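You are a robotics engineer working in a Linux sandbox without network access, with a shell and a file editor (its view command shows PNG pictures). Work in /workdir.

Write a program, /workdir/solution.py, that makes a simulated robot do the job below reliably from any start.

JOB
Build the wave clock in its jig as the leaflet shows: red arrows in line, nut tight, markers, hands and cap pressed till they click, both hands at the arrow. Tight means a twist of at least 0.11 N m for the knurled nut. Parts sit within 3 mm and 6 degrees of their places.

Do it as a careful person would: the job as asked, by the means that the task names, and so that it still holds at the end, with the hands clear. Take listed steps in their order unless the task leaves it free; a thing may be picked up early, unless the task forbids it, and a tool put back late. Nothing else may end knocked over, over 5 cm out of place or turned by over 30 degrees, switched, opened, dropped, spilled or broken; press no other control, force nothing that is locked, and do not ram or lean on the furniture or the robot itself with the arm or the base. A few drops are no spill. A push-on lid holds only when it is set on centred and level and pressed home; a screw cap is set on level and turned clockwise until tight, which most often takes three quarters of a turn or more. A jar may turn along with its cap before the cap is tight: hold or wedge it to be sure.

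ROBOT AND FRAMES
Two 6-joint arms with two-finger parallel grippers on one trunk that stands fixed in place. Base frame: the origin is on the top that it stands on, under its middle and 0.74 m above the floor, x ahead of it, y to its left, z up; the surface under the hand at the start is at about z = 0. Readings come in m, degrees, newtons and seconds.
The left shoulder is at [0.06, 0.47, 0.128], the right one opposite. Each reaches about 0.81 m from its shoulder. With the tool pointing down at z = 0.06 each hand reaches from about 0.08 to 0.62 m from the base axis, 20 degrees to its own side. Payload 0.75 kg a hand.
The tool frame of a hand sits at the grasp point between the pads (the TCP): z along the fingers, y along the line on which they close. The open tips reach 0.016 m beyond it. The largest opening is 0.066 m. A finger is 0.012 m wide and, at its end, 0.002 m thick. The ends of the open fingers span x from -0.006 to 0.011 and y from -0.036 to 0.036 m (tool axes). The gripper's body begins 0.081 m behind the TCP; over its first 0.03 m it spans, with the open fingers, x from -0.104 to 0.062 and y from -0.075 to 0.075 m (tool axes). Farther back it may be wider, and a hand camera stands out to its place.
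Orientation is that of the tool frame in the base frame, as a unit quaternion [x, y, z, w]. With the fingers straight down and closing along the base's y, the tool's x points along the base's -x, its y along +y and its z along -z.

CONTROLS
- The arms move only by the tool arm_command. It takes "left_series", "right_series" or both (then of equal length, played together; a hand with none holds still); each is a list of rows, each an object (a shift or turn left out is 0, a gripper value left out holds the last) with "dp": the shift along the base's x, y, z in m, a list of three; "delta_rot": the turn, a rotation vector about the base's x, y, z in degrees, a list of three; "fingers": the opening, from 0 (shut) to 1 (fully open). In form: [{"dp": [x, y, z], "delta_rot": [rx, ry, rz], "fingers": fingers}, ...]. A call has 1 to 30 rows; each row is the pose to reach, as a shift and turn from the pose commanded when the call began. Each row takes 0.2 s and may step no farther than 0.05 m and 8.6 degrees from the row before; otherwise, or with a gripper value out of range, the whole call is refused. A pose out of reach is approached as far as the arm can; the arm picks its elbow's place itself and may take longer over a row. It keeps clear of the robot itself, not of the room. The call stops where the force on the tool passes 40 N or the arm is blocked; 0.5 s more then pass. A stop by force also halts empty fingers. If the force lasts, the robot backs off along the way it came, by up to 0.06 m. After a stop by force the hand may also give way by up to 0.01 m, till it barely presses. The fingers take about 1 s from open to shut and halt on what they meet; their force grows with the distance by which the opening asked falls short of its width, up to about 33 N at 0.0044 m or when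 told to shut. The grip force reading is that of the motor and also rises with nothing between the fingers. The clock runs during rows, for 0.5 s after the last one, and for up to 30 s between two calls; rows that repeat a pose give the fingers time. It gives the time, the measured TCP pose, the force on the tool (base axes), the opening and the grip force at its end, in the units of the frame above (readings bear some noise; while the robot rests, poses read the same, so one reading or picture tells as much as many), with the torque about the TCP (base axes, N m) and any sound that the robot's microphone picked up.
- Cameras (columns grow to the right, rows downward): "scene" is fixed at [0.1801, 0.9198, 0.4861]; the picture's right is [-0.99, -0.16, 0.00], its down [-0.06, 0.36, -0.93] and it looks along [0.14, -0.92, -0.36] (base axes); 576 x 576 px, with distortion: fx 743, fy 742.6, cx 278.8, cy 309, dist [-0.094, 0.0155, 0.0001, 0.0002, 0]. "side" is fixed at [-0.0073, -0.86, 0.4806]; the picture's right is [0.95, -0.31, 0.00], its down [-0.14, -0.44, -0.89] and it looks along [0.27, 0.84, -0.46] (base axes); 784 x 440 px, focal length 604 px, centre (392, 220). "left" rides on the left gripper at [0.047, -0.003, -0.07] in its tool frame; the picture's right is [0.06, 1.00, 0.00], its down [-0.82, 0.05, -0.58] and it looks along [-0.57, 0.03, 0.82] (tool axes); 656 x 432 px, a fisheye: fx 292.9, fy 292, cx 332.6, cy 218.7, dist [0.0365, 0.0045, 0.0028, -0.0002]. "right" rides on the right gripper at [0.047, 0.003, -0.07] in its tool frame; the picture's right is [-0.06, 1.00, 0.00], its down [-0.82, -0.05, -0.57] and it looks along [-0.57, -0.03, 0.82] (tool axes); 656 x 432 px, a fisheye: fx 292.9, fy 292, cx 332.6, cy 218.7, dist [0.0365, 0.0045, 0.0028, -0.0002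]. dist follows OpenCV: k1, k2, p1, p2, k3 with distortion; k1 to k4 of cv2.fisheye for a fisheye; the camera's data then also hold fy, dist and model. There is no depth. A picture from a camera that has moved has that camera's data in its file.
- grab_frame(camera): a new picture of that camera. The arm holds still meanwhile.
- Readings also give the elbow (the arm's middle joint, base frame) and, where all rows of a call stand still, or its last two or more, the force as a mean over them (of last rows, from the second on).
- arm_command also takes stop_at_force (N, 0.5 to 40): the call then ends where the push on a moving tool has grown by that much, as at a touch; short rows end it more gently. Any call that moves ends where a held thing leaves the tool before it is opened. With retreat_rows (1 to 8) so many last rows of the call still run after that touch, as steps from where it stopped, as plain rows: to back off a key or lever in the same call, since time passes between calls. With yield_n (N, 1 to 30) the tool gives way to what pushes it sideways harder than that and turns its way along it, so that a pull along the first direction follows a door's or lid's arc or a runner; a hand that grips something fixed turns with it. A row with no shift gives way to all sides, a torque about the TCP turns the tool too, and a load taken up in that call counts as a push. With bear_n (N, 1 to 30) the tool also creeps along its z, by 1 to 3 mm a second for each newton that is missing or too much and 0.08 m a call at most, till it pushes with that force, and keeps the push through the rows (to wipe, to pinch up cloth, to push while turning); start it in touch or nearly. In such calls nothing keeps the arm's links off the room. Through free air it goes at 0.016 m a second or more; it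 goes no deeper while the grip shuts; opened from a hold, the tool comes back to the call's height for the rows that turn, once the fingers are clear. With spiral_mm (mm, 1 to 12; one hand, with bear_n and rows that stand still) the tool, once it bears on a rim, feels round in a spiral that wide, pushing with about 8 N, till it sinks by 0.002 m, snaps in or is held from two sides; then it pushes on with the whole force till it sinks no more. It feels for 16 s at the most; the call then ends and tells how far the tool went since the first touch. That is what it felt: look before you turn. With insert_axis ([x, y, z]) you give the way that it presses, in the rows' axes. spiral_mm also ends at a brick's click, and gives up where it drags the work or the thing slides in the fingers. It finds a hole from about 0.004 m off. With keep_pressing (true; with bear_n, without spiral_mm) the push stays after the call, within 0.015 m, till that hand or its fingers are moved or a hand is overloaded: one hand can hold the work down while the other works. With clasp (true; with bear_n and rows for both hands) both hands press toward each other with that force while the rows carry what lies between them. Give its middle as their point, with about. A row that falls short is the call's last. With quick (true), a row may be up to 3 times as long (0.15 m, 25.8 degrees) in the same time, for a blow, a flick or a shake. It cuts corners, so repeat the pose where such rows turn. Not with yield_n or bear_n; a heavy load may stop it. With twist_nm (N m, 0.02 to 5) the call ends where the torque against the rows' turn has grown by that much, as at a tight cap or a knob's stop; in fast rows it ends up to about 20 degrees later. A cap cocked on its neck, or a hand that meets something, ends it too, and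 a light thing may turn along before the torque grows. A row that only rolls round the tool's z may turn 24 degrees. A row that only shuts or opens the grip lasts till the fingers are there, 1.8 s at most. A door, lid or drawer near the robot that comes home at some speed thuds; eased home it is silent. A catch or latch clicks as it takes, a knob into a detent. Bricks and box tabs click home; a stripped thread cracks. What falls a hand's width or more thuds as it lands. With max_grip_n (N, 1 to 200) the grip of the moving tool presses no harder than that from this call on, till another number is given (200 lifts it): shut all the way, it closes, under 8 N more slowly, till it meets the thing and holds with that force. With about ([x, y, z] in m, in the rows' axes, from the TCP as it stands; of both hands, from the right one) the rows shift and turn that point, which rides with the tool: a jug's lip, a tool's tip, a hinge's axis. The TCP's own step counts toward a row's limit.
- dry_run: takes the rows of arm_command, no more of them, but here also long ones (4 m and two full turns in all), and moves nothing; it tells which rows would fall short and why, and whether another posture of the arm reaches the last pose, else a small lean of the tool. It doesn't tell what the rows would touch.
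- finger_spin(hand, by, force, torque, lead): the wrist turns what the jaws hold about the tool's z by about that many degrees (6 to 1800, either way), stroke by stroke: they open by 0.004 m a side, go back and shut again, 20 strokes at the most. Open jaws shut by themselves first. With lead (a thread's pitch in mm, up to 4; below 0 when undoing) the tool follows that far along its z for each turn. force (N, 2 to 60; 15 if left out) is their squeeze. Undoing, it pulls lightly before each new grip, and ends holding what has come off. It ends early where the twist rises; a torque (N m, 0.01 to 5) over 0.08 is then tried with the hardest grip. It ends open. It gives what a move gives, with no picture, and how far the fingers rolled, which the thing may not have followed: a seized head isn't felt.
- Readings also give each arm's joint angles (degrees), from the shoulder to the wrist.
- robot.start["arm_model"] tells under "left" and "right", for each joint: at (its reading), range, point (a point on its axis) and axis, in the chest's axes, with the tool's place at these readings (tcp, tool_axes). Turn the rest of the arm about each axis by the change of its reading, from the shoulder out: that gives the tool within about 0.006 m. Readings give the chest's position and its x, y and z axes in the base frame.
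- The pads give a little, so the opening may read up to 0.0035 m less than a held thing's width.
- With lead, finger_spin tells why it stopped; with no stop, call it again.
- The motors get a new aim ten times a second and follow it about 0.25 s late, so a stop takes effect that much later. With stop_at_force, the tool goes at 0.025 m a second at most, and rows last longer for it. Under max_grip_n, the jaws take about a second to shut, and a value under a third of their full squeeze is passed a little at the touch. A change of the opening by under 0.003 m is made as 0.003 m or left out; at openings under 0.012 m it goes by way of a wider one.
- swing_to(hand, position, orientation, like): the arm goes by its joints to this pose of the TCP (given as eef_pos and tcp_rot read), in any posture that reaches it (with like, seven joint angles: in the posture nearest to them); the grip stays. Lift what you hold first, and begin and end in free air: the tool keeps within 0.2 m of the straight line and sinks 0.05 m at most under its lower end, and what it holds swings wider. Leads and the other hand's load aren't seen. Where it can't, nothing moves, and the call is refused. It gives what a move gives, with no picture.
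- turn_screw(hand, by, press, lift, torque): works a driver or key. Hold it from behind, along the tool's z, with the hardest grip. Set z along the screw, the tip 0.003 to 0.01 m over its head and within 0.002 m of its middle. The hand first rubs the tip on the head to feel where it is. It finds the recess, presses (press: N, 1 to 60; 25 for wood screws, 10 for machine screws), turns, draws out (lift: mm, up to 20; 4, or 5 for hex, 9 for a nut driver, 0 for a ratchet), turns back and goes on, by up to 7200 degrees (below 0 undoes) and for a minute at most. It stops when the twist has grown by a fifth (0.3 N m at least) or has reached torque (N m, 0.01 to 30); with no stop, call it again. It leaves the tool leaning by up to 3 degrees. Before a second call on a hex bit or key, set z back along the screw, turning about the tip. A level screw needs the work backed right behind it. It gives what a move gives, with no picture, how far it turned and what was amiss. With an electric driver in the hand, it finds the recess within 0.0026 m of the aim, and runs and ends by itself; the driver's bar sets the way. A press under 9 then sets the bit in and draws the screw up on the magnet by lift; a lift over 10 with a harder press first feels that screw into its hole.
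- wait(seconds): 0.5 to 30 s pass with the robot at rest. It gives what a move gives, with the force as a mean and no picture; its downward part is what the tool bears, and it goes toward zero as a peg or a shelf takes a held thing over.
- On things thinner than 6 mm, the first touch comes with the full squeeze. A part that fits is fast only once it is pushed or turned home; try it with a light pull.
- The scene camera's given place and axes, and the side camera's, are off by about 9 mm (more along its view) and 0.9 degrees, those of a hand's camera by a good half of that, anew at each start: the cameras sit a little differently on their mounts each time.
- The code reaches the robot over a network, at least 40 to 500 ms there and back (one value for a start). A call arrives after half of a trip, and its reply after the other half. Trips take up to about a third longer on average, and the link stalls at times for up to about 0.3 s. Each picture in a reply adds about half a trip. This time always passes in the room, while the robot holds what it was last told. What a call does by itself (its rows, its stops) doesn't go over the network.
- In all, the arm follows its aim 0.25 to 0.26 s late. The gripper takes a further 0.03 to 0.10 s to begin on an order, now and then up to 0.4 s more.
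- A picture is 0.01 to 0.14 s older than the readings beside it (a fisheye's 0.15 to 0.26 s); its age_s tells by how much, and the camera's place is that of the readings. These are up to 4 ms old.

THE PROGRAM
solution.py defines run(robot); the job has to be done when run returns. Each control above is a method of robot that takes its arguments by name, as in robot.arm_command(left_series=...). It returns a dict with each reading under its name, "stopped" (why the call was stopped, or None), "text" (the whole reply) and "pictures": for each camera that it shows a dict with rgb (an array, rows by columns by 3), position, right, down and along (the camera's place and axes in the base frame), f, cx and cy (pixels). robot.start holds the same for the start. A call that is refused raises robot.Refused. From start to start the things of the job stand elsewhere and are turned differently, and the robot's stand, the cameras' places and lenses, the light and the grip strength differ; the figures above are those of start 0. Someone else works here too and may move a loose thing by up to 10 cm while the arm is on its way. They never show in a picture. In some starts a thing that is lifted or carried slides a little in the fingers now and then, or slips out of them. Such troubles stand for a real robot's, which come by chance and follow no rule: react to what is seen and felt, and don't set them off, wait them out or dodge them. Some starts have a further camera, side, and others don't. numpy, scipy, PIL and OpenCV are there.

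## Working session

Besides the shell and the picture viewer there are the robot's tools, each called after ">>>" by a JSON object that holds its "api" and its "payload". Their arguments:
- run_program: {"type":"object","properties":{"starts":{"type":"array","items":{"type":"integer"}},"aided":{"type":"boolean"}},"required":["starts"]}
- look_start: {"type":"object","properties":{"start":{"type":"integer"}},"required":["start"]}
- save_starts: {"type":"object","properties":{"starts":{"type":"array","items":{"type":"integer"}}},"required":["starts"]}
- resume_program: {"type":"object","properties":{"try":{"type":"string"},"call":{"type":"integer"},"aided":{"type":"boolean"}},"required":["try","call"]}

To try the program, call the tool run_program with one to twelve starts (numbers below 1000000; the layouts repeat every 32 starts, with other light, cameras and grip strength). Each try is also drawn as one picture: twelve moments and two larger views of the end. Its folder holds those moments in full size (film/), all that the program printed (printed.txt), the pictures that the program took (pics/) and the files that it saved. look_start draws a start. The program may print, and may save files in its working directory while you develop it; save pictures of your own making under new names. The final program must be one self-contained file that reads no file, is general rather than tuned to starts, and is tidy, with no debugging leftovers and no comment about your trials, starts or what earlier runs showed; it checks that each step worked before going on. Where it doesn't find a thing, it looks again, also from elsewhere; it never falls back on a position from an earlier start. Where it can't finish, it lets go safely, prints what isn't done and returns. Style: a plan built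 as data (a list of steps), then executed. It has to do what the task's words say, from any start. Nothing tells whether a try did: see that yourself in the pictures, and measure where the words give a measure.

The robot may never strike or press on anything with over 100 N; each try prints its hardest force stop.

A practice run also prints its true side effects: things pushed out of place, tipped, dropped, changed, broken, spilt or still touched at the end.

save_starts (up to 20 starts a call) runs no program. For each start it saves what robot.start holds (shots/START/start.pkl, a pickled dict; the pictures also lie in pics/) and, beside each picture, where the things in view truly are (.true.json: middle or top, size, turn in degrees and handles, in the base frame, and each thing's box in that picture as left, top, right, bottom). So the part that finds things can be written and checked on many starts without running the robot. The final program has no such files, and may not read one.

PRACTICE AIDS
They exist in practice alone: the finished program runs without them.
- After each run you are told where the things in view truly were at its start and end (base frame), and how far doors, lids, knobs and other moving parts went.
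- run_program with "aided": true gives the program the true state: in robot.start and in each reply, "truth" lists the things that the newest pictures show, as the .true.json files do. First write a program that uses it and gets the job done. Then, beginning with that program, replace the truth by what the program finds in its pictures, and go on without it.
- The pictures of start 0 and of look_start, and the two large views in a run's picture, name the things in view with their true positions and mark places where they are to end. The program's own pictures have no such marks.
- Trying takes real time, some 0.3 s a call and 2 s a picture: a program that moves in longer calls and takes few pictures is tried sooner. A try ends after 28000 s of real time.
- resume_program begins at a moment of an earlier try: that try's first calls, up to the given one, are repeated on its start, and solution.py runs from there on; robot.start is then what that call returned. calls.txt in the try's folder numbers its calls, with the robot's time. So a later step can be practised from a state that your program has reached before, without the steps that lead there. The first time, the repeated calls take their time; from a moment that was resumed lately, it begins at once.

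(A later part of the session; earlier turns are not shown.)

```bash
cd /workdir; ls; wc -l src/*.py; cat build.sh
```

```text
build.sh
dev
mont.py
pics
runs
shots
solution.py
src
start0
tmp
  147 src/a_geometry.py
  243 src/b_camera.py
  139 src/c_calibration.py
  147 src/d_landmarks.py
  154 src/e_arm.py
  132 src/f_parts.py
   59 src/g_room.py
  207 src/h_bench.py
  185 src/i_stock.py
  287 src/j_handling.py
  226 src/k_job.py
 1926 total
cat /workdir/src/[a-z]_*.py > /workdir/dev/lib.py
```

```bash
cd /workdir; cat src/a_geometry.py src/b_camera.py src/c_calibration.py
```

```text
"""Builds the wave clock in its jig.

The hand cameras first calibrate both arms on the jig, the trays and the dial. The leaflet's steps
are then drawn up as a list and carried out one by one, each checked by sight before the next.
Lengths are in metres and angles in degrees unless a name or a comment says otherwise.
"""
import itertools
from dataclasses import dataclass, field
from functools import partial

import cv2
import numpy as np
from scipy import ndimage
from scipy.spatial.transform import Rotation

# ---------------------------------------------------------------- geometry

MM = 0.001
X, Y, Z = np.eye(3)
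DOWN = np.diag([-1.0, 1.0, -1.0])


def turn(vector):
    """Rotation matrix of a rotation vector."""
    return cv2.Rodrigues(np.radians(np.asarray(vector, float)))[0]


def turn_of(matrix):
    """Rotation vector of a rotation matrix."""
    return Rotation.from_matrix(matrix).as_rotvec(degrees=True)


def norm(v):
    return np.linalg.norm(v, axis=-1)


def unit(v):
    v = np.asarray(v, float)
    return v / (norm(v)[..., None] + 1e-12)


def wrap(angle, period=360.0):
    return (angle + period / 2) % period - period / 2


def bearing(v):
    return float(np.degrees(np.arctan2(v[1], v[0])))


def heading(angle):
    a = np.radians(angle)
    return np.stack([np.cos(a), np.sin(a), np.zeros_like(a)], -1)


def angle_between(a, b):
    return float(np.degrees(np.arccos(np.clip(unit(a) @ unit(b), -1, 1))))


def attitude(yaw, pitch=0.0, roll=0.0):
    """Tool axes: fingers down, swung forward by pitch towards the bearing yaw, rolled about themselves."""
    return turn(Z * yaw) @ turn(-Y * pitch) @ DOWN @ turn(Z * roll)


class Pose:
    """A rigid placement: origin p and axes R."""

    def __init__(self, p=(0, 0, 0), R=np.eye(3)):
        self.p, self.R = np.array(p, float), np.array(R, float)

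    def __matmul__(self, other):
        return Pose(self.p + self.R @ other.p, self.R @ other.R)

    def __call__(self, points):
        return np.asarray(points, float) @ self.R.T + self.p

    def inverse(self):
        return Pose(-self.R.T @ self.p, self.R.T)

    def shifted(self, by):
        return Pose(self.p + by, self.R)

    def turned(self, vector, about=None):
        about, R = self.p if about is None else about, turn(vector)
        return Pose(about + R @ (self.p - about), R @ self.R)

    def towards(self, other, part):
        return Pose(self.p + (other.p - self.p) * part, turn(turn_of(other.R @ self.R.T) * part) @ self.R)

    @property
    def yaw(self):
        return bearing(self.R[:, 0])

    @property
    def tilt(self):
        return angle_between(self.R[:, 2], Z)


def level(p, yaw=0.0):
    return Pose(p, turn(Z * yaw))


# ---------------------------------------------------------------- the arms' linkage

SIDES = ('left', 'right')
SENSE = {'left': -1.0, 'right': 1.0}
SHOULDER = {'left': np.array([0.06, 0.47, 0.128]), 'right': np.array([0.06, -0.47, 0.128])}
LINKS = np.array([[0, 0, 0], [0.06, 0, 0.3], [0, 0, 0.3], [0, 0, 0], [0, 0, 0], [0, 0, 0.2]])


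def forward(side, q, base=None):
    """The tool's pose at joint angles q, with a point on each joint's axis and that axis."""
    base = base or Pose(SHOULDER[side])
    p, R, points, axes = base.p, base.R, [], []
    for axis, angle, link in zip((Z * SENSE[side], Y, Y, Z * SENSE[side], Y, Z * SENSE[side]), q, LINKS):
        points.append(p)
        axes.append(R @ axis)
        R = R @ turn(axis * angle)
        p = p + R @ link
    return Pose(p, R), np.array(points), np.array(axes)


def inverse(side, tool, base=None, wrist_down=True):
    """Joint angles for a tool pose (elbow up, wrist bent down or up), or None beyond the arm's length."""
    tool = (base or Pose(SHOULDER[side])).inverse() @ tool
    wrist = tool.p - LINKS[5, 2] * tool.R[:, 2]
    upper, fore, crook = norm(LINKS[1]), norm(LINKS[2]), np.arctan2(LINKS[1, 0], LINKS[1, 2])
    cosine = (wrist @ wrist - upper ** 2 - fore ** 2) / (2 * upper * fore)
    if abs(cosine) >= 1:
        return None
    bend = np.arccos(cosine)
    lean = np.arctan2(norm(wrist[:2]), wrist[2]) - np.arctan2(fore * np.sin(bend), upper + fore * cosine)
    q = np.degrees([np.arctan2(wrist[1], wrist[0]), lean - crook, bend + crook])
    M = (turn(Z * q[0]) @ turn(Y * (q[1] + q[2]))).T @ tool.R
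    hand = np.degrees([np.arctan2(M[1, 2], M[0, 2]), np.arccos(np.clip(M[2, 2], -1, 1)), np.arctan2(M[2, 1], -M[2, 0])])
    if not wrist_down:
        hand = wrap(hand * [1, -1, 1] + [180, 0, 180])
    return np.r_[q, hand] * [SENSE[side], 1, 1, SENSE[side], 1, SENSE[side]]


def slides(directions):
    """Twists (motion of the origin, turn in radians) per millimetre along these directions."""
    return np.c_[directions * MM, np.zeros_like(directions)]


def hinges(points, axes):
    """Twists per degree about these axes."""
    return np.radians(np.c_[np.cross(points, axes), axes])


# ---------------------------------------------------------------- pictures

LINEAR = ((np.arange(256) / 255.0) ** 2.2).astype(np.float32)


def camera_mount(side):
    """Where a hand camera is meant to sit in its tool's frame."""
    s = -SENSE[side]
    axes = np.array([[0.0603 * s, 0.9982, 0], [-0.8164, 0.0494 * s, -0.5755], [-0.5744, 0.0346 * s, 0.8179]])
    return Pose([0.0474, -0.0029 * s, -0.0703], Rotation.from_matrix(axes.T).as_matrix())


MOUNT = {side: camera_mount(side) for side in SIDES}


class Camera:
    """A fisheye camera at a pose."""

    def __init__(self, pose, focal, centre, dist):
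        self.pose, self.p, self.focal, self.centre, self.dist = pose, pose.p, focal, centre, dist

    def at(self, pose):
        return Camera(pose, self.focal, self.centre, self.dist)

    def stretch(self, theta):
        t, k = theta * theta, self.dist
        return 1 + t * (k[0] + t * (k[1] + t * (k[2] + t * k[3])))

    def project(self, points):
        v = (points - self.p) @ self.pose.R
        r = np.hypot(v[..., 0], v[..., 1]) + 1e-12
        theta = np.minimum(np.arctan2(r, v[..., 2]), 1.7)
        return v[..., :2] * (theta * self.stretch(theta) / r)[..., None] * self.focal + self.centre

    def rays(self, pixels):
        v = (np.asarray(pixels, float) - self.centre) / self.focal
        theta = bent = norm(v) + 1e-12
        for _ in range(6):
            theta = bent / self.stretch(theta)
        return np.concatenate([v * (np.sin(theta) / bent)[..., None], np.cos(theta)[..., None]], -1) @ self.pose.R.T

    def on_level(self, pixels, z):
        rays = self.rays(pixels)
        return self.p + rays * ((z - self.p[2]) / np.minimum(rays[..., 2:], -1e-3))

    def slope(self, points, normals):
        """How many pixels the points' images move along the normals, per metre along x, y and z."""
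        moved = self.project(points[:, None] + 1e-5 * np.eye(3)) - self.project(points)[:, None]
        return (moved * normals[:, None]).sum(-1) / 1e-5


def sample(image, pixels):
    """Bilinear values of an image at an array of pixel positions; 0 outside it."""
    shape = pixels.shape[:-1]
    count = int(np.prod(shape))
    grid = np.zeros((count // 512 + 1, 512, 2), np.float32)
    grid.reshape(-1, 2)[:count] = pixels.reshape(-1, 2)
    values = cv2.remap(image, grid, None, cv2.INTER_LINEAR)
    return values.reshape(-1, *image.shape[2:])[:count].reshape(shape + image.shape[2:])


@dataclass
class Outline:
    """Points on a thing's edges, each with the edge's direction and a direction out of the thing."""
    points: np.ndarray
    along: np.ndarray
    out: np.ndarray

    def __add__(self, other):
        return Outline(*(np.vstack(pair) for pair in zip(vars(self).values(), vars(other).values())))

    def __getitem__(self, keep):
        return Outline(self.points[keep], self.along[keep], self.out[keep])

    def placed(self, pose):
        return Outline(pose(self.points), self.along @ pose.R.T, self.out @ pose.R.T)

    def flipped(self):
        return Outline(self.points, self.along, -self.out)

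    def facing(self, eye):
        """The cosine between each point's way out and its way to the eye."""
        return (unit(eye - self.points) * self.out).sum(1)

    def seen_by(self, camera):
        """The points' pixels and the outward normals in the picture."""
        pixels = camera.project(self.points)
        tangent = unit(camera.project(self.points + 1e-5 * self.along) - pixels)
        normal = tangent[:, ::-1] * [1, -1]
        outward = ((camera.project(self.points + 1e-5 * self.out) - pixels) * normal).sum(1)
        return pixels, normal * np.where(outward < 0, -1, 1)[:, None]


def joined(outlines):
    return sum(outlines, Outline(*np.zeros((3, 0, 3))))


def circle(centre, radius, count):
    out = heading(np.arange(count) * 360.0 / count)
    return Outline(np.asarray(centre, float) + radius * out, np.cross(Z, out), out)


def line(a, b, out, count, margin=0.06):
    a, b = np.asarray(a, float), np.asarray(b, float)
    points = a + np.outer(np.linspace(margin, 1 - margin, count), b - a)
    return Outline(points, np.tile(unit(b - a), (count, 1)), np.tile(unit(out), (count, 1)))


def polygon(corners, z, spacing, closed=True):
    """The edges between corners that run anticlockwise on the level z."""
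    corners = [np.array([x, y, z]) for x, y in corners]
    pairs = zip(corners, corners[1:] + corners[:1] * closed)
    return joined(line(a, b, np.cross(b - a, Z), max(2, int(norm(b - a) / spacing))) for a, b in pairs)


def rectangle(length, width):
    return [(length / 2, -width / 2), (length / 2, width / 2), (-length / 2, width / 2), (-length / 2, -width / 2)]


def strongest_rise(image, pixels, normals, reach):
    """Offset along each normal, within reach pixels, where the image rises (a colour image: changes) most; and by how much."""
    steps = np.arange(-np.ceil(reach) - 4, np.ceil(reach) + 4.1, 0.5)
    grid = pixels[:, None] + normals[:, None] * steps[:, None]
    aside = (normals[:, ::-1] * [1, -1])[:, None]
    profile = sum(sample(image, grid + aside * k) for k in (-1, 0, 1)) / 3
    rise = ndimage.gaussian_filter1d(profile, 1.6, axis=1, order=1) * 2
    rise = norm(rise) if image.ndim == 3 else rise
    best = np.where(np.abs(steps) <= reach, rise * (1 - 0.4 * (steps / reach) ** 2), -np.inf).argmax(1)
    rows = np.arange(len(best))
    best += np.argmax([rise[rows, best + k] for k in (-1, 0, 1)], axis=0) - 1
    a, b, c = (rise[rows, best + k] for k in (-1, 0, 1))
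    offset = steps[best] + 0.25 * np.clip((a - c) / np.minimum(a - 2 * b + c, -1e-9), -1, 1)
    return offset, np.where((b >= a) & (b >= c), b, 0)


# Edges of a finger, in millimetres from its pad's plane (tool axes): across the tip, up the far side, up the back.
FINGER_EDGES = np.array([[[8.6, 0, 15.6], [-1.4, -0.1, 15.6]], [[-1.35, -0.15, 15.6], [-10.8, 2.5, -10.4]], [[8.5, 1.95, 15.6], [13.8, 13.15, -10.4]]])
FINGER_HULL = np.array([[8.6, 0, 15.6], [-1.4, -0.1, 15.6], [8.5, 1.95, 15.6], [-1.4, 1.95, 15.6], [-10.8, 2.5, -10.4], [13.8, 13.2, -10.4],
                        [-28, 7, -58], [36, 7, -58], [24, 25, -38], [36, 30, -58], [-28, 30, -58]])


def finger_points(points, width, sign):
    return (points * MM + Y * width / 2) * [1, sign, 1]


def finger_outline(width):
    """The fingers' visible edges in the tool's frame."""
    parts = []
    for sign in (1, -1):
        for (a, b), out, count, margin in zip(finger_points(FINGER_EDGES, width, sign), (Z, -Y * sign, Y * sign), (6, 14, 12), (0.22, 0.1, 0.12)):
            parts.append(line(a, b, out, count, margin))
    return joined(parts)


class Picture:
    """A hand camera's picture with the joint angles it was taken at, and its colours sorted."""

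    def __init__(self, side, data, width, cal, wrist_down=True):
        self.side, self.width, self.rgb, self.cal = side, width, data['rgb'], cal
        axes = Rotation.from_matrix(np.array([data['right'], data['down'], data['along']]).T).as_matrix()
        self.q = inverse(side, Pose(data['position'], axes) @ MOUNT[side].inverse(), None, wrist_down)
        self.lens = Camera(MOUNT[side], np.array([data['f'], data['fy']]), np.array([data['cx'], data['cy']]) - 0.5, data['dist'])
        self.sightings, self.equations, self.layers = {}, None, {}

    def layer(self, name):
        if name not in self.layers:
            self.layers[name] = getattr(self, 'make_' + name)()
        return self.layers[name]

    def make_colour(self):
        """Linear colours, scaled so that the green bench has the same colour in every light."""
        colour = LINEAR[self.rgb]
        coarse = cv2.resize(colour, None, fx=0.25, fy=0.25, interpolation=cv2.INTER_AREA).reshape(-1, 3)
        bench = coarse[(coarse[:, 0] < 0.7 * coarse[:, 1]) & (coarse[:, 2] < 0.85 * coarse[:, 1]) & (coarse[:, 1] > 0.03)]
        if len(bench) < 200:
            return colour
        cast = np.median(bench / bench[:, 1:2], axis=0)
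        gain = (np.array([0.43, 1, 0.55]) / cast) ** 0.6 * 0.2 / np.percentile(bench[:, 1], 65)
        return colour * gain.astype(np.float32)

    def make_smooth(self):
        return cv2.GaussianBlur(self.layer('colour'), (0, 0), 1.0)

    def make_light(self):
        return self.layer('colour').mean(2)

    def make_shade(self):
        return np.sqrt(self.layer('light'))

    def make_tint(self):
        """Colours in which a change of hue counts for more than a change of brightness."""
        root = np.sqrt(self.layer('colour') + 0.002)
        return root - 0.7 * root.mean(2, keepdims=True)

    def make_warmth(self):
        return self.layer('colour')[..., 0] - 0.8 * self.layer('colour')[..., 1]

    def make_hue(self):
        """Logarithms of red over green and of blue over green."""
        logs = np.log(self.layer('smooth') + 0.003)
        return np.dstack([logs[..., 0] - logs[..., 1], logs[..., 2] - logs[..., 1]])

    def make_bench(self):
        red, blue = self.layer('hue').transpose(2, 0, 1)
        return ((red < -0.3) & (blue < -0.15)).astype(np.float32)

    def make_wood(self):
        red, blue = self.layer('hue').transpose(2, 0, 1)
        return ((red > 0.05) & (blue < -0.5) & (red < 1.3)).astype(np.float32)

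    def make_black(self):
        red, blue = self.layer('hue').transpose(2, 0, 1)
        return ((self.layer('smooth').mean(2) < 0.05) & (red > -0.3) & (red < 0.45) & (blue > -0.55) & (blue < 0.5)).astype(np.float32)

    def make_gold(self):
        red, blue = self.layer('hue').transpose(2, 0, 1)
        gleam = (red > -0.25) & (blue < -0.4) & (red + 0.25 * blue < -0.17)
        return np.maximum((blue < -1.95) & (red < 1.1), 0.7 * gleam).astype(np.float32)

    def make_steel(self):
        red, blue = self.layer('hue').transpose(2, 0, 1)
        return ((self.layer('smooth').mean(2) > 0.04) & (red > -0.25) & (red < 0.3) & (blue > -0.5) & (blue < 0.3)).astype(np.float32)

    def make_red(self):
        red, blue = self.layer('hue').transpose(2, 0, 1)
        return ((red > 1.2) & (red - blue > 1.2) & (blue > -0.9)).astype(np.float32)

    def make_clear(self):
        """1 where neither the fingers nor the lens's rim hide the view."""
        clear = np.zeros(self.rgb.shape[:2], np.uint8)
        cv2.circle(clear, tuple(self.lens.centre.astype(int).tolist()), 322, 1, -1)
        clear[:3], clear[-3:], clear[:, :3], clear[:, -3:] = 0, 0, 0, 0
        for sign in (1, -1):
            corners = finger_points(FINGER_HULL, self.width, sign)
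            chords = corners[:, None, None] + (corners - corners[:, None])[:, :, None] * np.linspace(0, 1, 12)[:, None]
            cv2.polylines(clear, self.lens.at(self.cal.mount(self.side)).project(chords).reshape(-1, 12, 2).round().astype(np.int32), False, 0, 5)
        count, labels, stats, _ = cv2.connectedComponentsWithStats(clear, connectivity=4)
        return (labels == 1 + stats[1:, cv2.CC_STAT_AREA].argmax()).astype(np.float32)

    def forget(self):
        self.layers = {}


# ---------------------------------------------------------------- calibration

@dataclass
class Edges:
    """Points on a thing's edges (in its own frame), where a picture shows them, and how many were looked for."""
    points: np.ndarray
    pixels: np.ndarray
    normals: np.ndarray
    sought: int
    scatter: float


class Calibration:
    """One least-squares estimate of both arms' errors and of the landmarks' places. Its unknowns are in mm and degrees."""
    SHAKE = np.array([0.12, 0.12, 0.12, 0.04, 0.04, 0.04])

    def __init__(self):
        self.x, self.sigma, self.covariance = np.zeros(0), np.zeros(0), np.zeros((0, 0))
        self.blocks, self.homes, self.shapes, self.pictures = {}, {}, {}, []
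        for side in SIDES:
            self.add_block(side + ' arm', [7, 7, 2, 0.5, 0.5, 1, 0.7, 0.7, 2.5, 2.5, 2.5])
            self.add_block(side + ' mount', [3.5, 3.5, 3.5, 0.4, 0.4, 0.4])
            self.add_block(side + ' lens', [0.15, 0.4, 0.4])

    def add_block(self, name, sigma):
        self.blocks[name] = np.arange(len(sigma)) + len(self.x)
        self.x, self.sigma = np.r_[self.x, np.zeros(len(sigma))], np.r_[self.sigma, sigma]
        self.covariance = np.pad(self.covariance, (0, len(sigma))) + np.diag(np.r_[0 * self.x[:-len(sigma)], np.square(sigma)])

    def add_landmark(self, name, shape, home):
        """Enters a thing that stands level, at a known height, somewhere near its home pose."""
        self.homes[name], self.shapes[name] = home, shape
        self.add_block(name, [30, 30, 0.01, 0.002, 0.002, 8])

    def landmark(self, name):
        x = self.x[self.blocks[name]]
        return self.homes[name].turned(x[3:]).shifted(x[:3] * MM)

    def base(self, side):
        x = self.x[self.blocks[side + ' arm']]
        return Pose(SHOULDER[side] + x[:3] * MM, turn([x[3], x[4], 0]))

    def zeros(self, side):
        return self.x[self.blocks[side + ' arm']][5:]

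    def mount(self, side):
        x = self.x[self.blocks[side + ' mount']]
        return MOUNT[side].turned(x[3:]).shifted(x[:3] * MM)

    def tool(self, side, q):
        """Where the tool truly is when the joints read q."""
        return forward(side, q + self.zeros(side), self.base(side))[0]

    def joints(self, side, tool, wrist_down=True):
        """What the joints read when the tool truly has this pose."""
        q = inverse(side, tool, self.base(side), wrist_down)
        return None if q is None else q - self.zeros(side)

    def camera(self, picture):
        x, lens = self.x[self.blocks[picture.side + ' lens']], picture.lens
        pose = self.tool(picture.side, picture.q) @ self.mount(picture.side)
        return Camera(pose, lens.focal * (1 + x[0] / 100), lens.centre + x[1:], lens.dist)

    def place(self, picture, landmark):
        return self.tool(picture.side, picture.q) if landmark == 'fingers' else self.landmark(landmark)

    def shape(self, picture, landmark):
        return partial(finger_shape, picture.width) if landmark == 'fingers' else self.shapes[landmark]

    def linearise(self, picture, landmark, edges):
        """Residuals in pixels, their derivatives by all unknowns, and by a shake of the hand."""
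        side, camera, place = picture.side, self.camera(picture), self.place(picture, landmark)
        tool, points, axes = forward(side, picture.q + self.zeros(side), self.base(side))
        world = place(edges.points)
        pixels, slope = camera.project(world), camera.slope(world, edges.normals)
        wrench = np.c_[slope, np.cross(world, slope)]
        J, shake = np.zeros((len(world), len(self.x))), np.zeros((len(world), 6))
        J[:, self.blocks[side + ' mount']] = -wrench @ np.vstack([slides(tool.R.T), hinges(camera.p, tool.R.T)]).T
        J[:, self.blocks[side + ' lens']] = np.c_[((pixels - camera.centre) * edges.normals).sum(1) / 100, edges.normals]
        if landmark != 'fingers':
            J[:, self.blocks[side + ' arm']] = -wrench @ np.vstack([slides(np.eye(3)), hinges(points[0], np.eye(3)[:2]), hinges(points, axes)]).T
            J[:, self.blocks[landmark]] = wrench @ np.vstack([slides(np.eye(3)), hinges(place.p, np.eye(3))]).T
            shake = wrench @ np.vstack([slides(np.eye(3)), hinges(camera.p, np.eye(3))]).T * self.SHAKE
        return ((pixels - edges.pixels) * edges.normals).sum(1), J, shake

    def spread(self, picture, landmark):
        """The present uncertainty, in pixels, of where a picture shows a landmark's edges."""
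        place, camera = self.place(picture, landmark), self.camera(picture)
        outline = joined(outline for outline, _ in shown_sets(self.shape(picture, landmark), place, picture, camera))
        if len(outline.points) < 8:
            return 0.0
        J = self.linearise(picture, landmark, Edges(outline.points, *outline.placed(place).seen_by(camera), 0, 1))[1]
        return float(np.sqrt(np.percentile(((J @ self.covariance) * J).sum(1), 90)))

    def set_up(self, picture):
        """A picture's share of the normal equations, with outliers weighed down and the shake eliminated."""
        parts = [np.column_stack(self.linearise(picture, name, edges)) / edges.scatter for name, edges in picture.sightings.items() if len(edges.points)]
        if not parts:
            picture.equations = None
            return
        rows = np.vstack(parts)
        rows /= np.sqrt(1 + (rows[:, :1] / 1.5) ** 2)
        used = np.flatnonzero(np.abs(rows[:, 1:-6]).max(0))
        main, shake = np.c_[rows[:, 0], rows[:, 1 + used]], rows[:, -6:]
        mixed = shake.T @ main
        normal = main.T @ main - mixed.T @ np.linalg.solve(shake.T @ shake + np.eye(6), mixed)
        picture.equations = used, normal[1:, 1:], normal[1:, 1:] @ self.x[used] - normal[1:, 0]

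    def solve(self, pictures, rounds=2):
        for _ in range(rounds):
            for picture in pictures:
                self.set_up(picture)
            A, b = np.diag(self.sigma ** -2.0), np.zeros(len(self.x))
            for used, share, pull in (p.equations for p in self.pictures if p.equations):
                A[np.ix_(used, used)] += share
                b[used] += pull
            self.covariance = np.linalg.inv(A)
            self.x = self.covariance @ b

    def absorb(self, picture, landmarks, reach=None):
        """Finds the landmarks' edges in a picture, searching ever more narrowly, and takes them into the estimate."""
        if picture not in self.pictures:
            self.pictures.append(picture)
        reach = float(np.clip(reach or 3 * max(self.spread(picture, name) for name in landmarks), 4, 40))
        while True:
            for name in landmarks:
                picture.sightings[name] = shape_edges(self.shape(picture, name), self.place(picture, name), picture, self.camera(picture), max(reach, 2))
            self.solve([picture])
            if reach < 2:
                return
            reach *= 0.6

    def agreement(self, landmark, pictures):
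        """How many of a landmark's edge points the pictures show where the estimate puts them, and how many were looked for."""
        sightings = [(p, p.sightings[landmark]) for p in pictures if landmark in p.sightings]
        agreeing = sum(int((np.abs(self.linearise(p, landmark, edges)[0]) < 0.8).sum()) for p, edges in sightings if len(edges.points))
        return agreeing, sum(edges.sought for _, edges in sightings)
```

```bash
cd /workdir; cat src/d_landmarks.py src/e_arm.py
```

```text
# ---------------------------------------------------------------- the jig, the trays and the dial

JIG_RADIUS, JIG_FLOOR, TAB_END, TAB_HALF = 0.1147, 0.006, 0.1497, 0.0247
POCKET_INNER, POCKET_OUTER, POCKET_FLOOR, POCKET_TOP = 0.0288, 0.035, 0.030, 0.036
POSTS, POST_TOP = 0.1 * heading(-15.0 + 60 * np.arange(6)), 0.049
BOARDS = {'rack': (0.1596, 0.1196, 0.012), 'tray': (0.2494, 0.0994, 0.008)}
RACK_HOLES = np.array([[x, y, 0.012] for x in (-0.06, -0.02, 0.02, 0.06) for y in (-0.04, 0, 0.04)])
BAR_TOP, LEAFLET_LENGTH = 0.016, 0.42
DIAL_RADIUS, DIAL_THICKNESS, HOLE_RING, STAND_HEIGHT = 0.110, 0.006, 0.09625, 0.040
HOURS = range(1, 13)


def dial_hole(hour):
    """An hour's hole in the dial's frame, whose origin is the middle of the face and whose x is the arrow."""
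    return HOLE_RING * heading(-30.0 * hour)


def hole_radius(hour):
    return 0.00325 if hour % 3 else 0.00425


# A shape gives a thing's edges as seen from an eye (both in its own frame), each with the sort of step it shows.

def finger_shape(width, eye):
    return [(finger_outline(width), 'dark')]


def dial_shape(eye, hours=HOURS, centre=True):
    rim = circle([0, 0, 0], DIAL_RADIUS, 120)
    holes = [circle(dial_hole(hour), hole_radius(hour), 12) for hour in hours] + [circle([0, 0, 0], 0.00433, 12)] * centre
    return [(rim[rim.facing(eye) < 0], 'rim'), (joined(holes), 'hole')]


def slab_shape(top, thickness, eye):
    side_seen = top.facing(eye) * thickness / norm(top.points - eye)
    return [(top[side_seen <= 0.001], 'board'), (top[side_seen > 0.001], 'crease')]


def board_shape(name, eye):
    length, breadth, thickness = BOARDS[name]
    return slab_shape(polygon(rectangle(length, breadth), thickness, 0.006), thickness, eye)


def jig_shape(eye, turned=True, pocket=True):
    """The jig's base; with turned also its tab, and with pocket the walls that take the movement."""
    top, walls = circle([0, 0, JIG_FLOOR], JIG_RADIUS, 120), []
    if turned:
        tab = [(JIG_RADIUS, -TAB_HALF), (TAB_END, -TAB_HALF), (TAB_END, TAB_HALF), (JIG_RADIUS, TAB_HALF)]
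        top = top[top.points[:, 0] < JIG_RADIUS * 0.965] + polygon(tab, JIG_FLOOR, 0.006, False)
    if turned and pocket:
        outer, inner = (polygon([(w, 0.014), (w, w), (-w, w), (-w, -w), (w, -w), (w, -0.014)], POCKET_TOP, 0.006, False) for w in (POCKET_OUTER, POCKET_INNER))
        walls = outer + inner.flipped()
        walls = [(walls[walls.facing(eye) < 0], 'wall')]
    return slab_shape(top, JIG_FLOOR, eye) + walls


def shown_sets(shape, place, picture, camera):
    for outline, sort in shape(place.inverse()(camera.p)):
        points = place(outline.points)
        shown = (sample(picture.layer('clear'), camera.project(points)) > 0.99) & (norm(points - camera.p) < 0.55)
        yield (outline if sort == 'dark' else outline[shown]), sort


def shape_edges(shape, place, picture, camera, reach):
    """Looks for a shape's edges within reach pixels of where they are expected."""
    light, bench, wood, clear = (picture.layer(name) for name in ('light', 'bench', 'wood', 'clear'))
    coarse, found, shown = reach > 5, [(np.zeros((0, 3)), np.zeros((0, 2)), np.zeros((0, 2)))], 0
    for outline, sort in shown_sets(shape, place, picture, camera):
        if len(outline.points) == 0 or (coarse and sort in ('hole', 'wall')):
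            continue
        pixels, normals = outline.placed(place).seen_by(camera)
        if sort in ('board', 'crease'):
            image, least = (bench - wood, 0.1) if coarse else (-picture.layer('warmth'), 0.01)
        elif sort == 'rim':
            image, least = (bench + wood, 0.1) if coarse else (-light, 0.015)
        else:
            image, least = (picture.layer('shade'), 0.02) if coarse else (light, 0.008)
        offset, rise = strongest_rise(image, pixels, normals, reach)
        pixels = pixels + normals * offset[:, None]
        inner, outer = pixels - 3.5 * normals, pixels + 3.5 * normals
        good = rise > least
        if sort == 'dark':
            good &= sample(light, inner) < 0.3 * sample(light, outer)
        else:
            good &= np.minimum(sample(clear, inner), sample(clear, outer)) > 0.99
        if sort == 'board' or (sort == 'crease' and coarse):
            good &= np.minimum(sample(wood, inner), sample(bench, outer)) > 0.5
        elif sort == 'crease':
            good &= np.minimum(sample(wood, inner), sample(wood, pixels + 3 * normals)) > 0.5
        elif sort == 'rim':
            good &= sample(wood, inner) < 0.5
        elif sort == 'hole':
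            good &= sample(light, pixels - 2 * normals) < 0.6 * sample(light, outer)
        found.append((outline.points[good], pixels[good], normals[good]))
        shown += len(good)
    return Edges(*map(np.concatenate, zip(*found)), shown, max(0.4, reach / 5))


def top_view(cal, pictures, image_of, z, step=0.004):
    """The mean of a layer over pictures, laid out on the level z; with the places of its cells."""
    cells = np.stack(np.meshgrid(np.arange(-0.1, 0.8, step), np.arange(-0.6, 0.6, step), [z], indexing='ij'), -1)[:, :, 0]
    total, count = np.zeros(cells.shape[:2], np.float32), np.zeros(cells.shape[:2], np.float32)
    for picture in pictures:
        camera = cal.camera(picture)
        pixels = camera.project(cells)
        clear = sample(picture.layer('clear'), pixels) * (unit(camera.p - cells)[..., 2] > 0.5)
        total += clear * sample(image_of(picture), pixels)
        count += clear
    return total / np.maximum(count, 1), cells


def spot_landmark(cal, pictures, name, allowed):
    """The rough pose at which a landmark best fits the pictures, among the cells that are allowed; and how well, from 0 to 1."""
    grid = np.stack(np.meshgrid(*[np.arange(-56, 57) * 0.004] * 2, [0], indexing='ij'), -1)[:, :, 0]
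    if name in ('dial', 'leaflet'):
        view, cells = top_view(cal, pictures, lambda p: (1 - p.layer('wood')) * (p.layer('light') > 0.04) - 2 * p.layer('bench'), STAND_HEIGHT * (name == 'dial'))
    else:
        view, cells = top_view(cal, pictures, lambda p: p.layer('wood') - p.layer('bench'), 0.01)
    best = (-1, None)
    for yaw in {'dial': [0], 'jig': [0], 'leaflet': range(-24, 25, 3)}.get(name, range(-134, -45, 4)):
        x, y, _ = level([0, 0, 0], yaw).inverse()(grid).transpose(2, 0, 1)
        if name in BOARDS:
            outside = np.maximum(np.abs(x) - BOARDS[name][0] / 2, np.abs(y) - BOARDS[name][1] / 2)
        elif name == 'leaflet':
            outside = np.where(x < 0.03, np.maximum(-x, np.abs(y) - LEAFLET_LENGTH / 2), 1)
        else:
            outside = np.hypot(x, y) - (DIAL_RADIUS if name == 'dial' else JIG_RADIUS)
        inner, ring = outside < 0, (outside > 0) & (outside < 0.016)
        score = cv2.filter2D(view, -1, (inner / inner.sum() - 0.7 * ring / ring.sum()).astype(np.float32), borderType=cv2.BORDER_CONSTANT) / 1.7
        at = np.unravel_index(np.where(allowed(cells), score, -9).argmax(), score.shape)
        if score[at] > best[0]:
            best = score[at], level(cells[at] * [1, 1, 0] + Z * (name == 'dial') * (STAND_HEIGHT + DIAL_THICKNESS), yaw)
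    return best[1], best[0]


def spot_arrow(cal, pictures, centre, radius):
    """The bearing, from a centre, of the red arrow that lies about radius away on the centre's level."""
    angles, radii = np.arange(0, 360, 1.0), radius + np.linspace(-0.012, 0.012, 13)
    cells = centre + heading(angles)[:, None] * radii[:, None]
    votes = np.zeros(len(angles))
    for picture in pictures:
        red, blue = sample(picture.layer('hue'), cal.camera(picture).project(cells)).transpose(2, 0, 1)
        votes += ((red > 1.5) & (red - blue > 1.5)).sum(1)
    votes = ndimage.gaussian_filter1d(votes, 3, mode='wrap')
    return wrap(angles[votes.argmax()]) if votes.max() > 1 else None


# ---------------------------------------------------------------- moving an arm

FULL_OPENING = 0.066
STIFFNESS = np.array([43, 265, 227, 78, 74, 10.4])
JOINT_RANGE = np.array([[-170, 170], [-95, 68], [20, 172], [-165, 165], [-100, 121], [-168, 168]])


class Setback(Exception):
    """A step did not work out; it may be tried again."""


def in_range(q):
    return q is not None and bool(np.all((q > JOINT_RANGE[:, 0]) & (q < JOINT_RANGE[:, 1]))) and abs(q[4]) > 10


def joint_lag(side, q):
    """How far the joints trail their command: by weight, and by friction in either direction."""
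    tool, points, axes = forward(side, q)
    weights = ((1, 0.35 * points[1] + 0.65 * points[2], 7.8), (2, (points[2] + points[3]) / 2, 7.8), (5, tool([0, 0, -0.12]), 7.4))
    load = sum((np.cross(at - points, -Z * weight) * axes).sum(1) * (np.arange(6) <= last) for last, at, weight in weights)
    return -load * [0, 0.146, 0.146, 0.8, 0.3, 0], np.array([0.1, 0.3, 0.19, 0.15, 0.22, 0.2]) + np.abs(load) * [0, 0.053, 0.05, 0.1, 0, 0]


def eased(count):
    """Fractions of a way that takes about count steps, slow at both ends."""
    speeds = np.ones(1) if count <= 1 else np.r_[0.45, np.ones(int(np.ceil(count - 1))), 0.5, 0.2]
    return np.cumsum(speeds) / speeds.sum()


class Arm:
    """One arm. Its poses are true ones: the calibration and the joints' lag are allowed for."""

    def __init__(self, robot, side, cal):
        self.robot, self.side, self.cal, self.load = robot, side, cal, None
        self.read(robot.start)
        self.command = forward(side, self.q)[0].shifted(Z * 0.0053).turned(Y * -0.87)
        self.doubt = 1.0

    def read(self, reply):
        self.reply = reply
        self.width, self.force = reply[self.side + '_grip_width'], np.array(reply[self.side + '_contact_force'])
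        told = Pose(reply[self.side + '_eef_pos'], Rotation.from_quat(reply[self.side + '_tcp_rot']).as_matrix())
        q = np.delete(np.array(reply[self.side + '_joint angles'], float), 2)
        tool, points, axes = forward(self.side, q)
        J = np.vstack([np.eye(6) / 0.04, np.radians(np.cross(axes, tool.p - points)).T / 0.00008, axes.T / 0.04])
        self.q = q + np.linalg.lstsq(J, np.r_[np.zeros(6), (told.p - tool.p) / 0.00008, turn_of(told.R @ tool.R.T) / 0.04], rcond=None)[0]

    @property
    def pose(self):
        return self.cal.tool(self.side, self.q)

    def joints(self, pose):
        return self.cal.joints(self.side, pose, self.q[4] > 0)

    def reaches(self, pose):
        return in_range(self.joints(pose))

    def way(self, start, goal, step=0.036):
        """Poses along the straight line; the wrist turns as its joints allow. None if some are out of reach."""
        first, last = self.joints(start), self.joints(goal)
        if first is None or not in_range(last):
            return None
        swing = np.abs(last - first)[3:].max()
        poses = [start.towards(goal, part) for part in eased(max(norm(goal.p - start.p) / step, norm(turn_of(goal.R @ start.R.T)) / 6.5))]
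        if swing > 60 or not all(map(self.reaches, poses[2:])):
            parts = eased(max(norm(goal.p - start.p) / step, swing / 6.5))
            poses = [Pose(start.p + part * (goal.p - start.p), self.cal.tool(self.side, first + part * (last - first)).R) for part in parts]
        return poses if all(map(self.reaches, poses[2:])) else None

    def send(self, commands, opening=None, **options):
        rows = [{'dp': (c.p - self.command.p).tolist(), 'delta_rot': turn_of(c.R @ self.command.R.T).tolist()} for c in commands]
        if opening is not None:
            rows = [dict(row, fingers=float(np.clip(opening / FULL_OPENING, 0, 1))) for row in rows]
        self.command = commands[-1]
        return self.note(self.robot.arm_command(**{self.side + '_series': rows}, **options), 'bear_n' in options)

    def note(self, reply, adrift=False):
        """Takes in a reply. After a call that steered itself, the commanded pose is guessed and then learnt anew."""
        self.read(reply)
        self.cut_short = bool(reply['stopped']) or 'out of reach' in reply['text']
        if adrift or self.cut_short:
            self.command, self.doubt = forward(self.side, self.q + joint_lag(self.side, self.q)[0])[0], 1.0
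        return reply

    def commands_for(self, poses):
        """The commands that take the tool through these poses, and the one that then holds it still."""
        commands, before, way = [], self.q, np.zeros(6)
        for pose in poses:
            q = self.joints(pose)
            if q is None:
                raise Setback(f'the {self.side} arm cannot reach {pose.p.round(3)}')
            moving = np.abs(q - before) > [0.025, 0.04, 0.04, 0.08, 0.08, 0.15]
            way, before = np.where(moving, np.sign(q - before), way), np.where(moving, q, before)
            sag, friction = joint_lag(self.side, q)
            goal, last = forward(self.side, q + sag + way * friction)[0], (commands or [self.command])[-1]
            pieces = int(max(norm(goal.p - last.p) / 0.049, norm(turn_of(goal.R @ last.R.T)) / 8.4)) + 1
            commands += [last.towards(goal, (k + 1) / pieces) for k in range(pieces)]
        return commands, forward(self.side, q + sag + 0.3 * way * friction)[0]

    def follow(self, poses, opening=None, rest=1, free=True, **options):
        """Moves through the poses. A move through free air also corrects the idea of the commanded pose."""
        commands, holding = self.commands_for(poses)
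        commands += commands[-1:] * 2 + [holding] * rest
        for k in range(0, len(commands), 30):
            self.send(commands[k:k + 30], opening, **options)
            if self.cut_short:
                return False
        if free:
            miss = forward(self.side, self.q)[0], forward(self.side, self.joints(poses[-1]))[0]
            self.command = self.command.shifted(self.doubt * (miss[0].p - miss[1].p)).turned(self.doubt * turn_of(miss[0].R @ miss[1].R.T))
            self.doubt = max(0.25, self.doubt * 0.6)
        return True

    def go(self, *goals, step=0.036, **options):
        ways = [self.way(a, b, step) for a, b in zip((self.pose,) + goals, goals)]
        if None in ways:
            raise Setback(f'the {self.side} arm has no way to {goals[-1].p.round(3)}')
        if not self.follow(sum(ways, []), **options):
            raise Setback(f'the {self.side} arm was stopped: {self.reply["stopped"] or "out of reach"}')

    def settle(self, goal, within=0.0006, height=0.0012, tries=6):
        """Corrects until the tool is within a level distance, and a height, of the goal."""
        for _ in range(tries):
            miss = self.pose.p - goal.p
            if norm(miss[:2]) < within and abs(miss[2]) < height:
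                return True
            self.go(goal)
        return False

    def yielding(self, pose, force, at):
        """The pose to aim at so that the tool, kept at this pose by what it touches at the point at, exerts the force."""
        q = self.joints(pose)
        if q is None:
            raise Setback(f'the {self.side} arm cannot reach {pose.p.round(3)}')
        tool, points, axes = forward(self.side, q)
        return self.cal.tool(self.side, q + np.degrees((np.cross(tool(at) - points, force) * axes).sum(1) / STIFFNESS))

    def push(self, goal, forces, way=-Z, opening=None, at=(0, 0, 0.015)):
        """Leans on what the tool touches with one force after the other, such that it does not slide off the goal."""
        aims = [self.joints(self.yielding(goal, way * force, at)) for force in forces]
        return self.send([forward(self.side, q + joint_lag(self.side, q)[0])[0] for q in aims], opening)

    def fingers(self, opening, rows=3, **options):
        self.send([self.command] * rows, opening, **options)

    def look(self):
        return Picture(self.side, self.robot.grab_frame(camera=self.side)['pictures'][self.side], self.width, self.cal, self.q[4] > 0)

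    def view_of(self, target, distance, pitch=0.0, roll=0.0, yaw=0.0, off=18.0):
        """The tool pose from which the camera sees a target at a distance, off degrees from the fingers' direction."""
        R = attitude(bearing(target - SHOULDER[self.side]) + yaw, pitch, roll)
        return Pose(target - distance * R @ turn(-Y * off) @ Z - R @ MOUNT[self.side].p, R)
```

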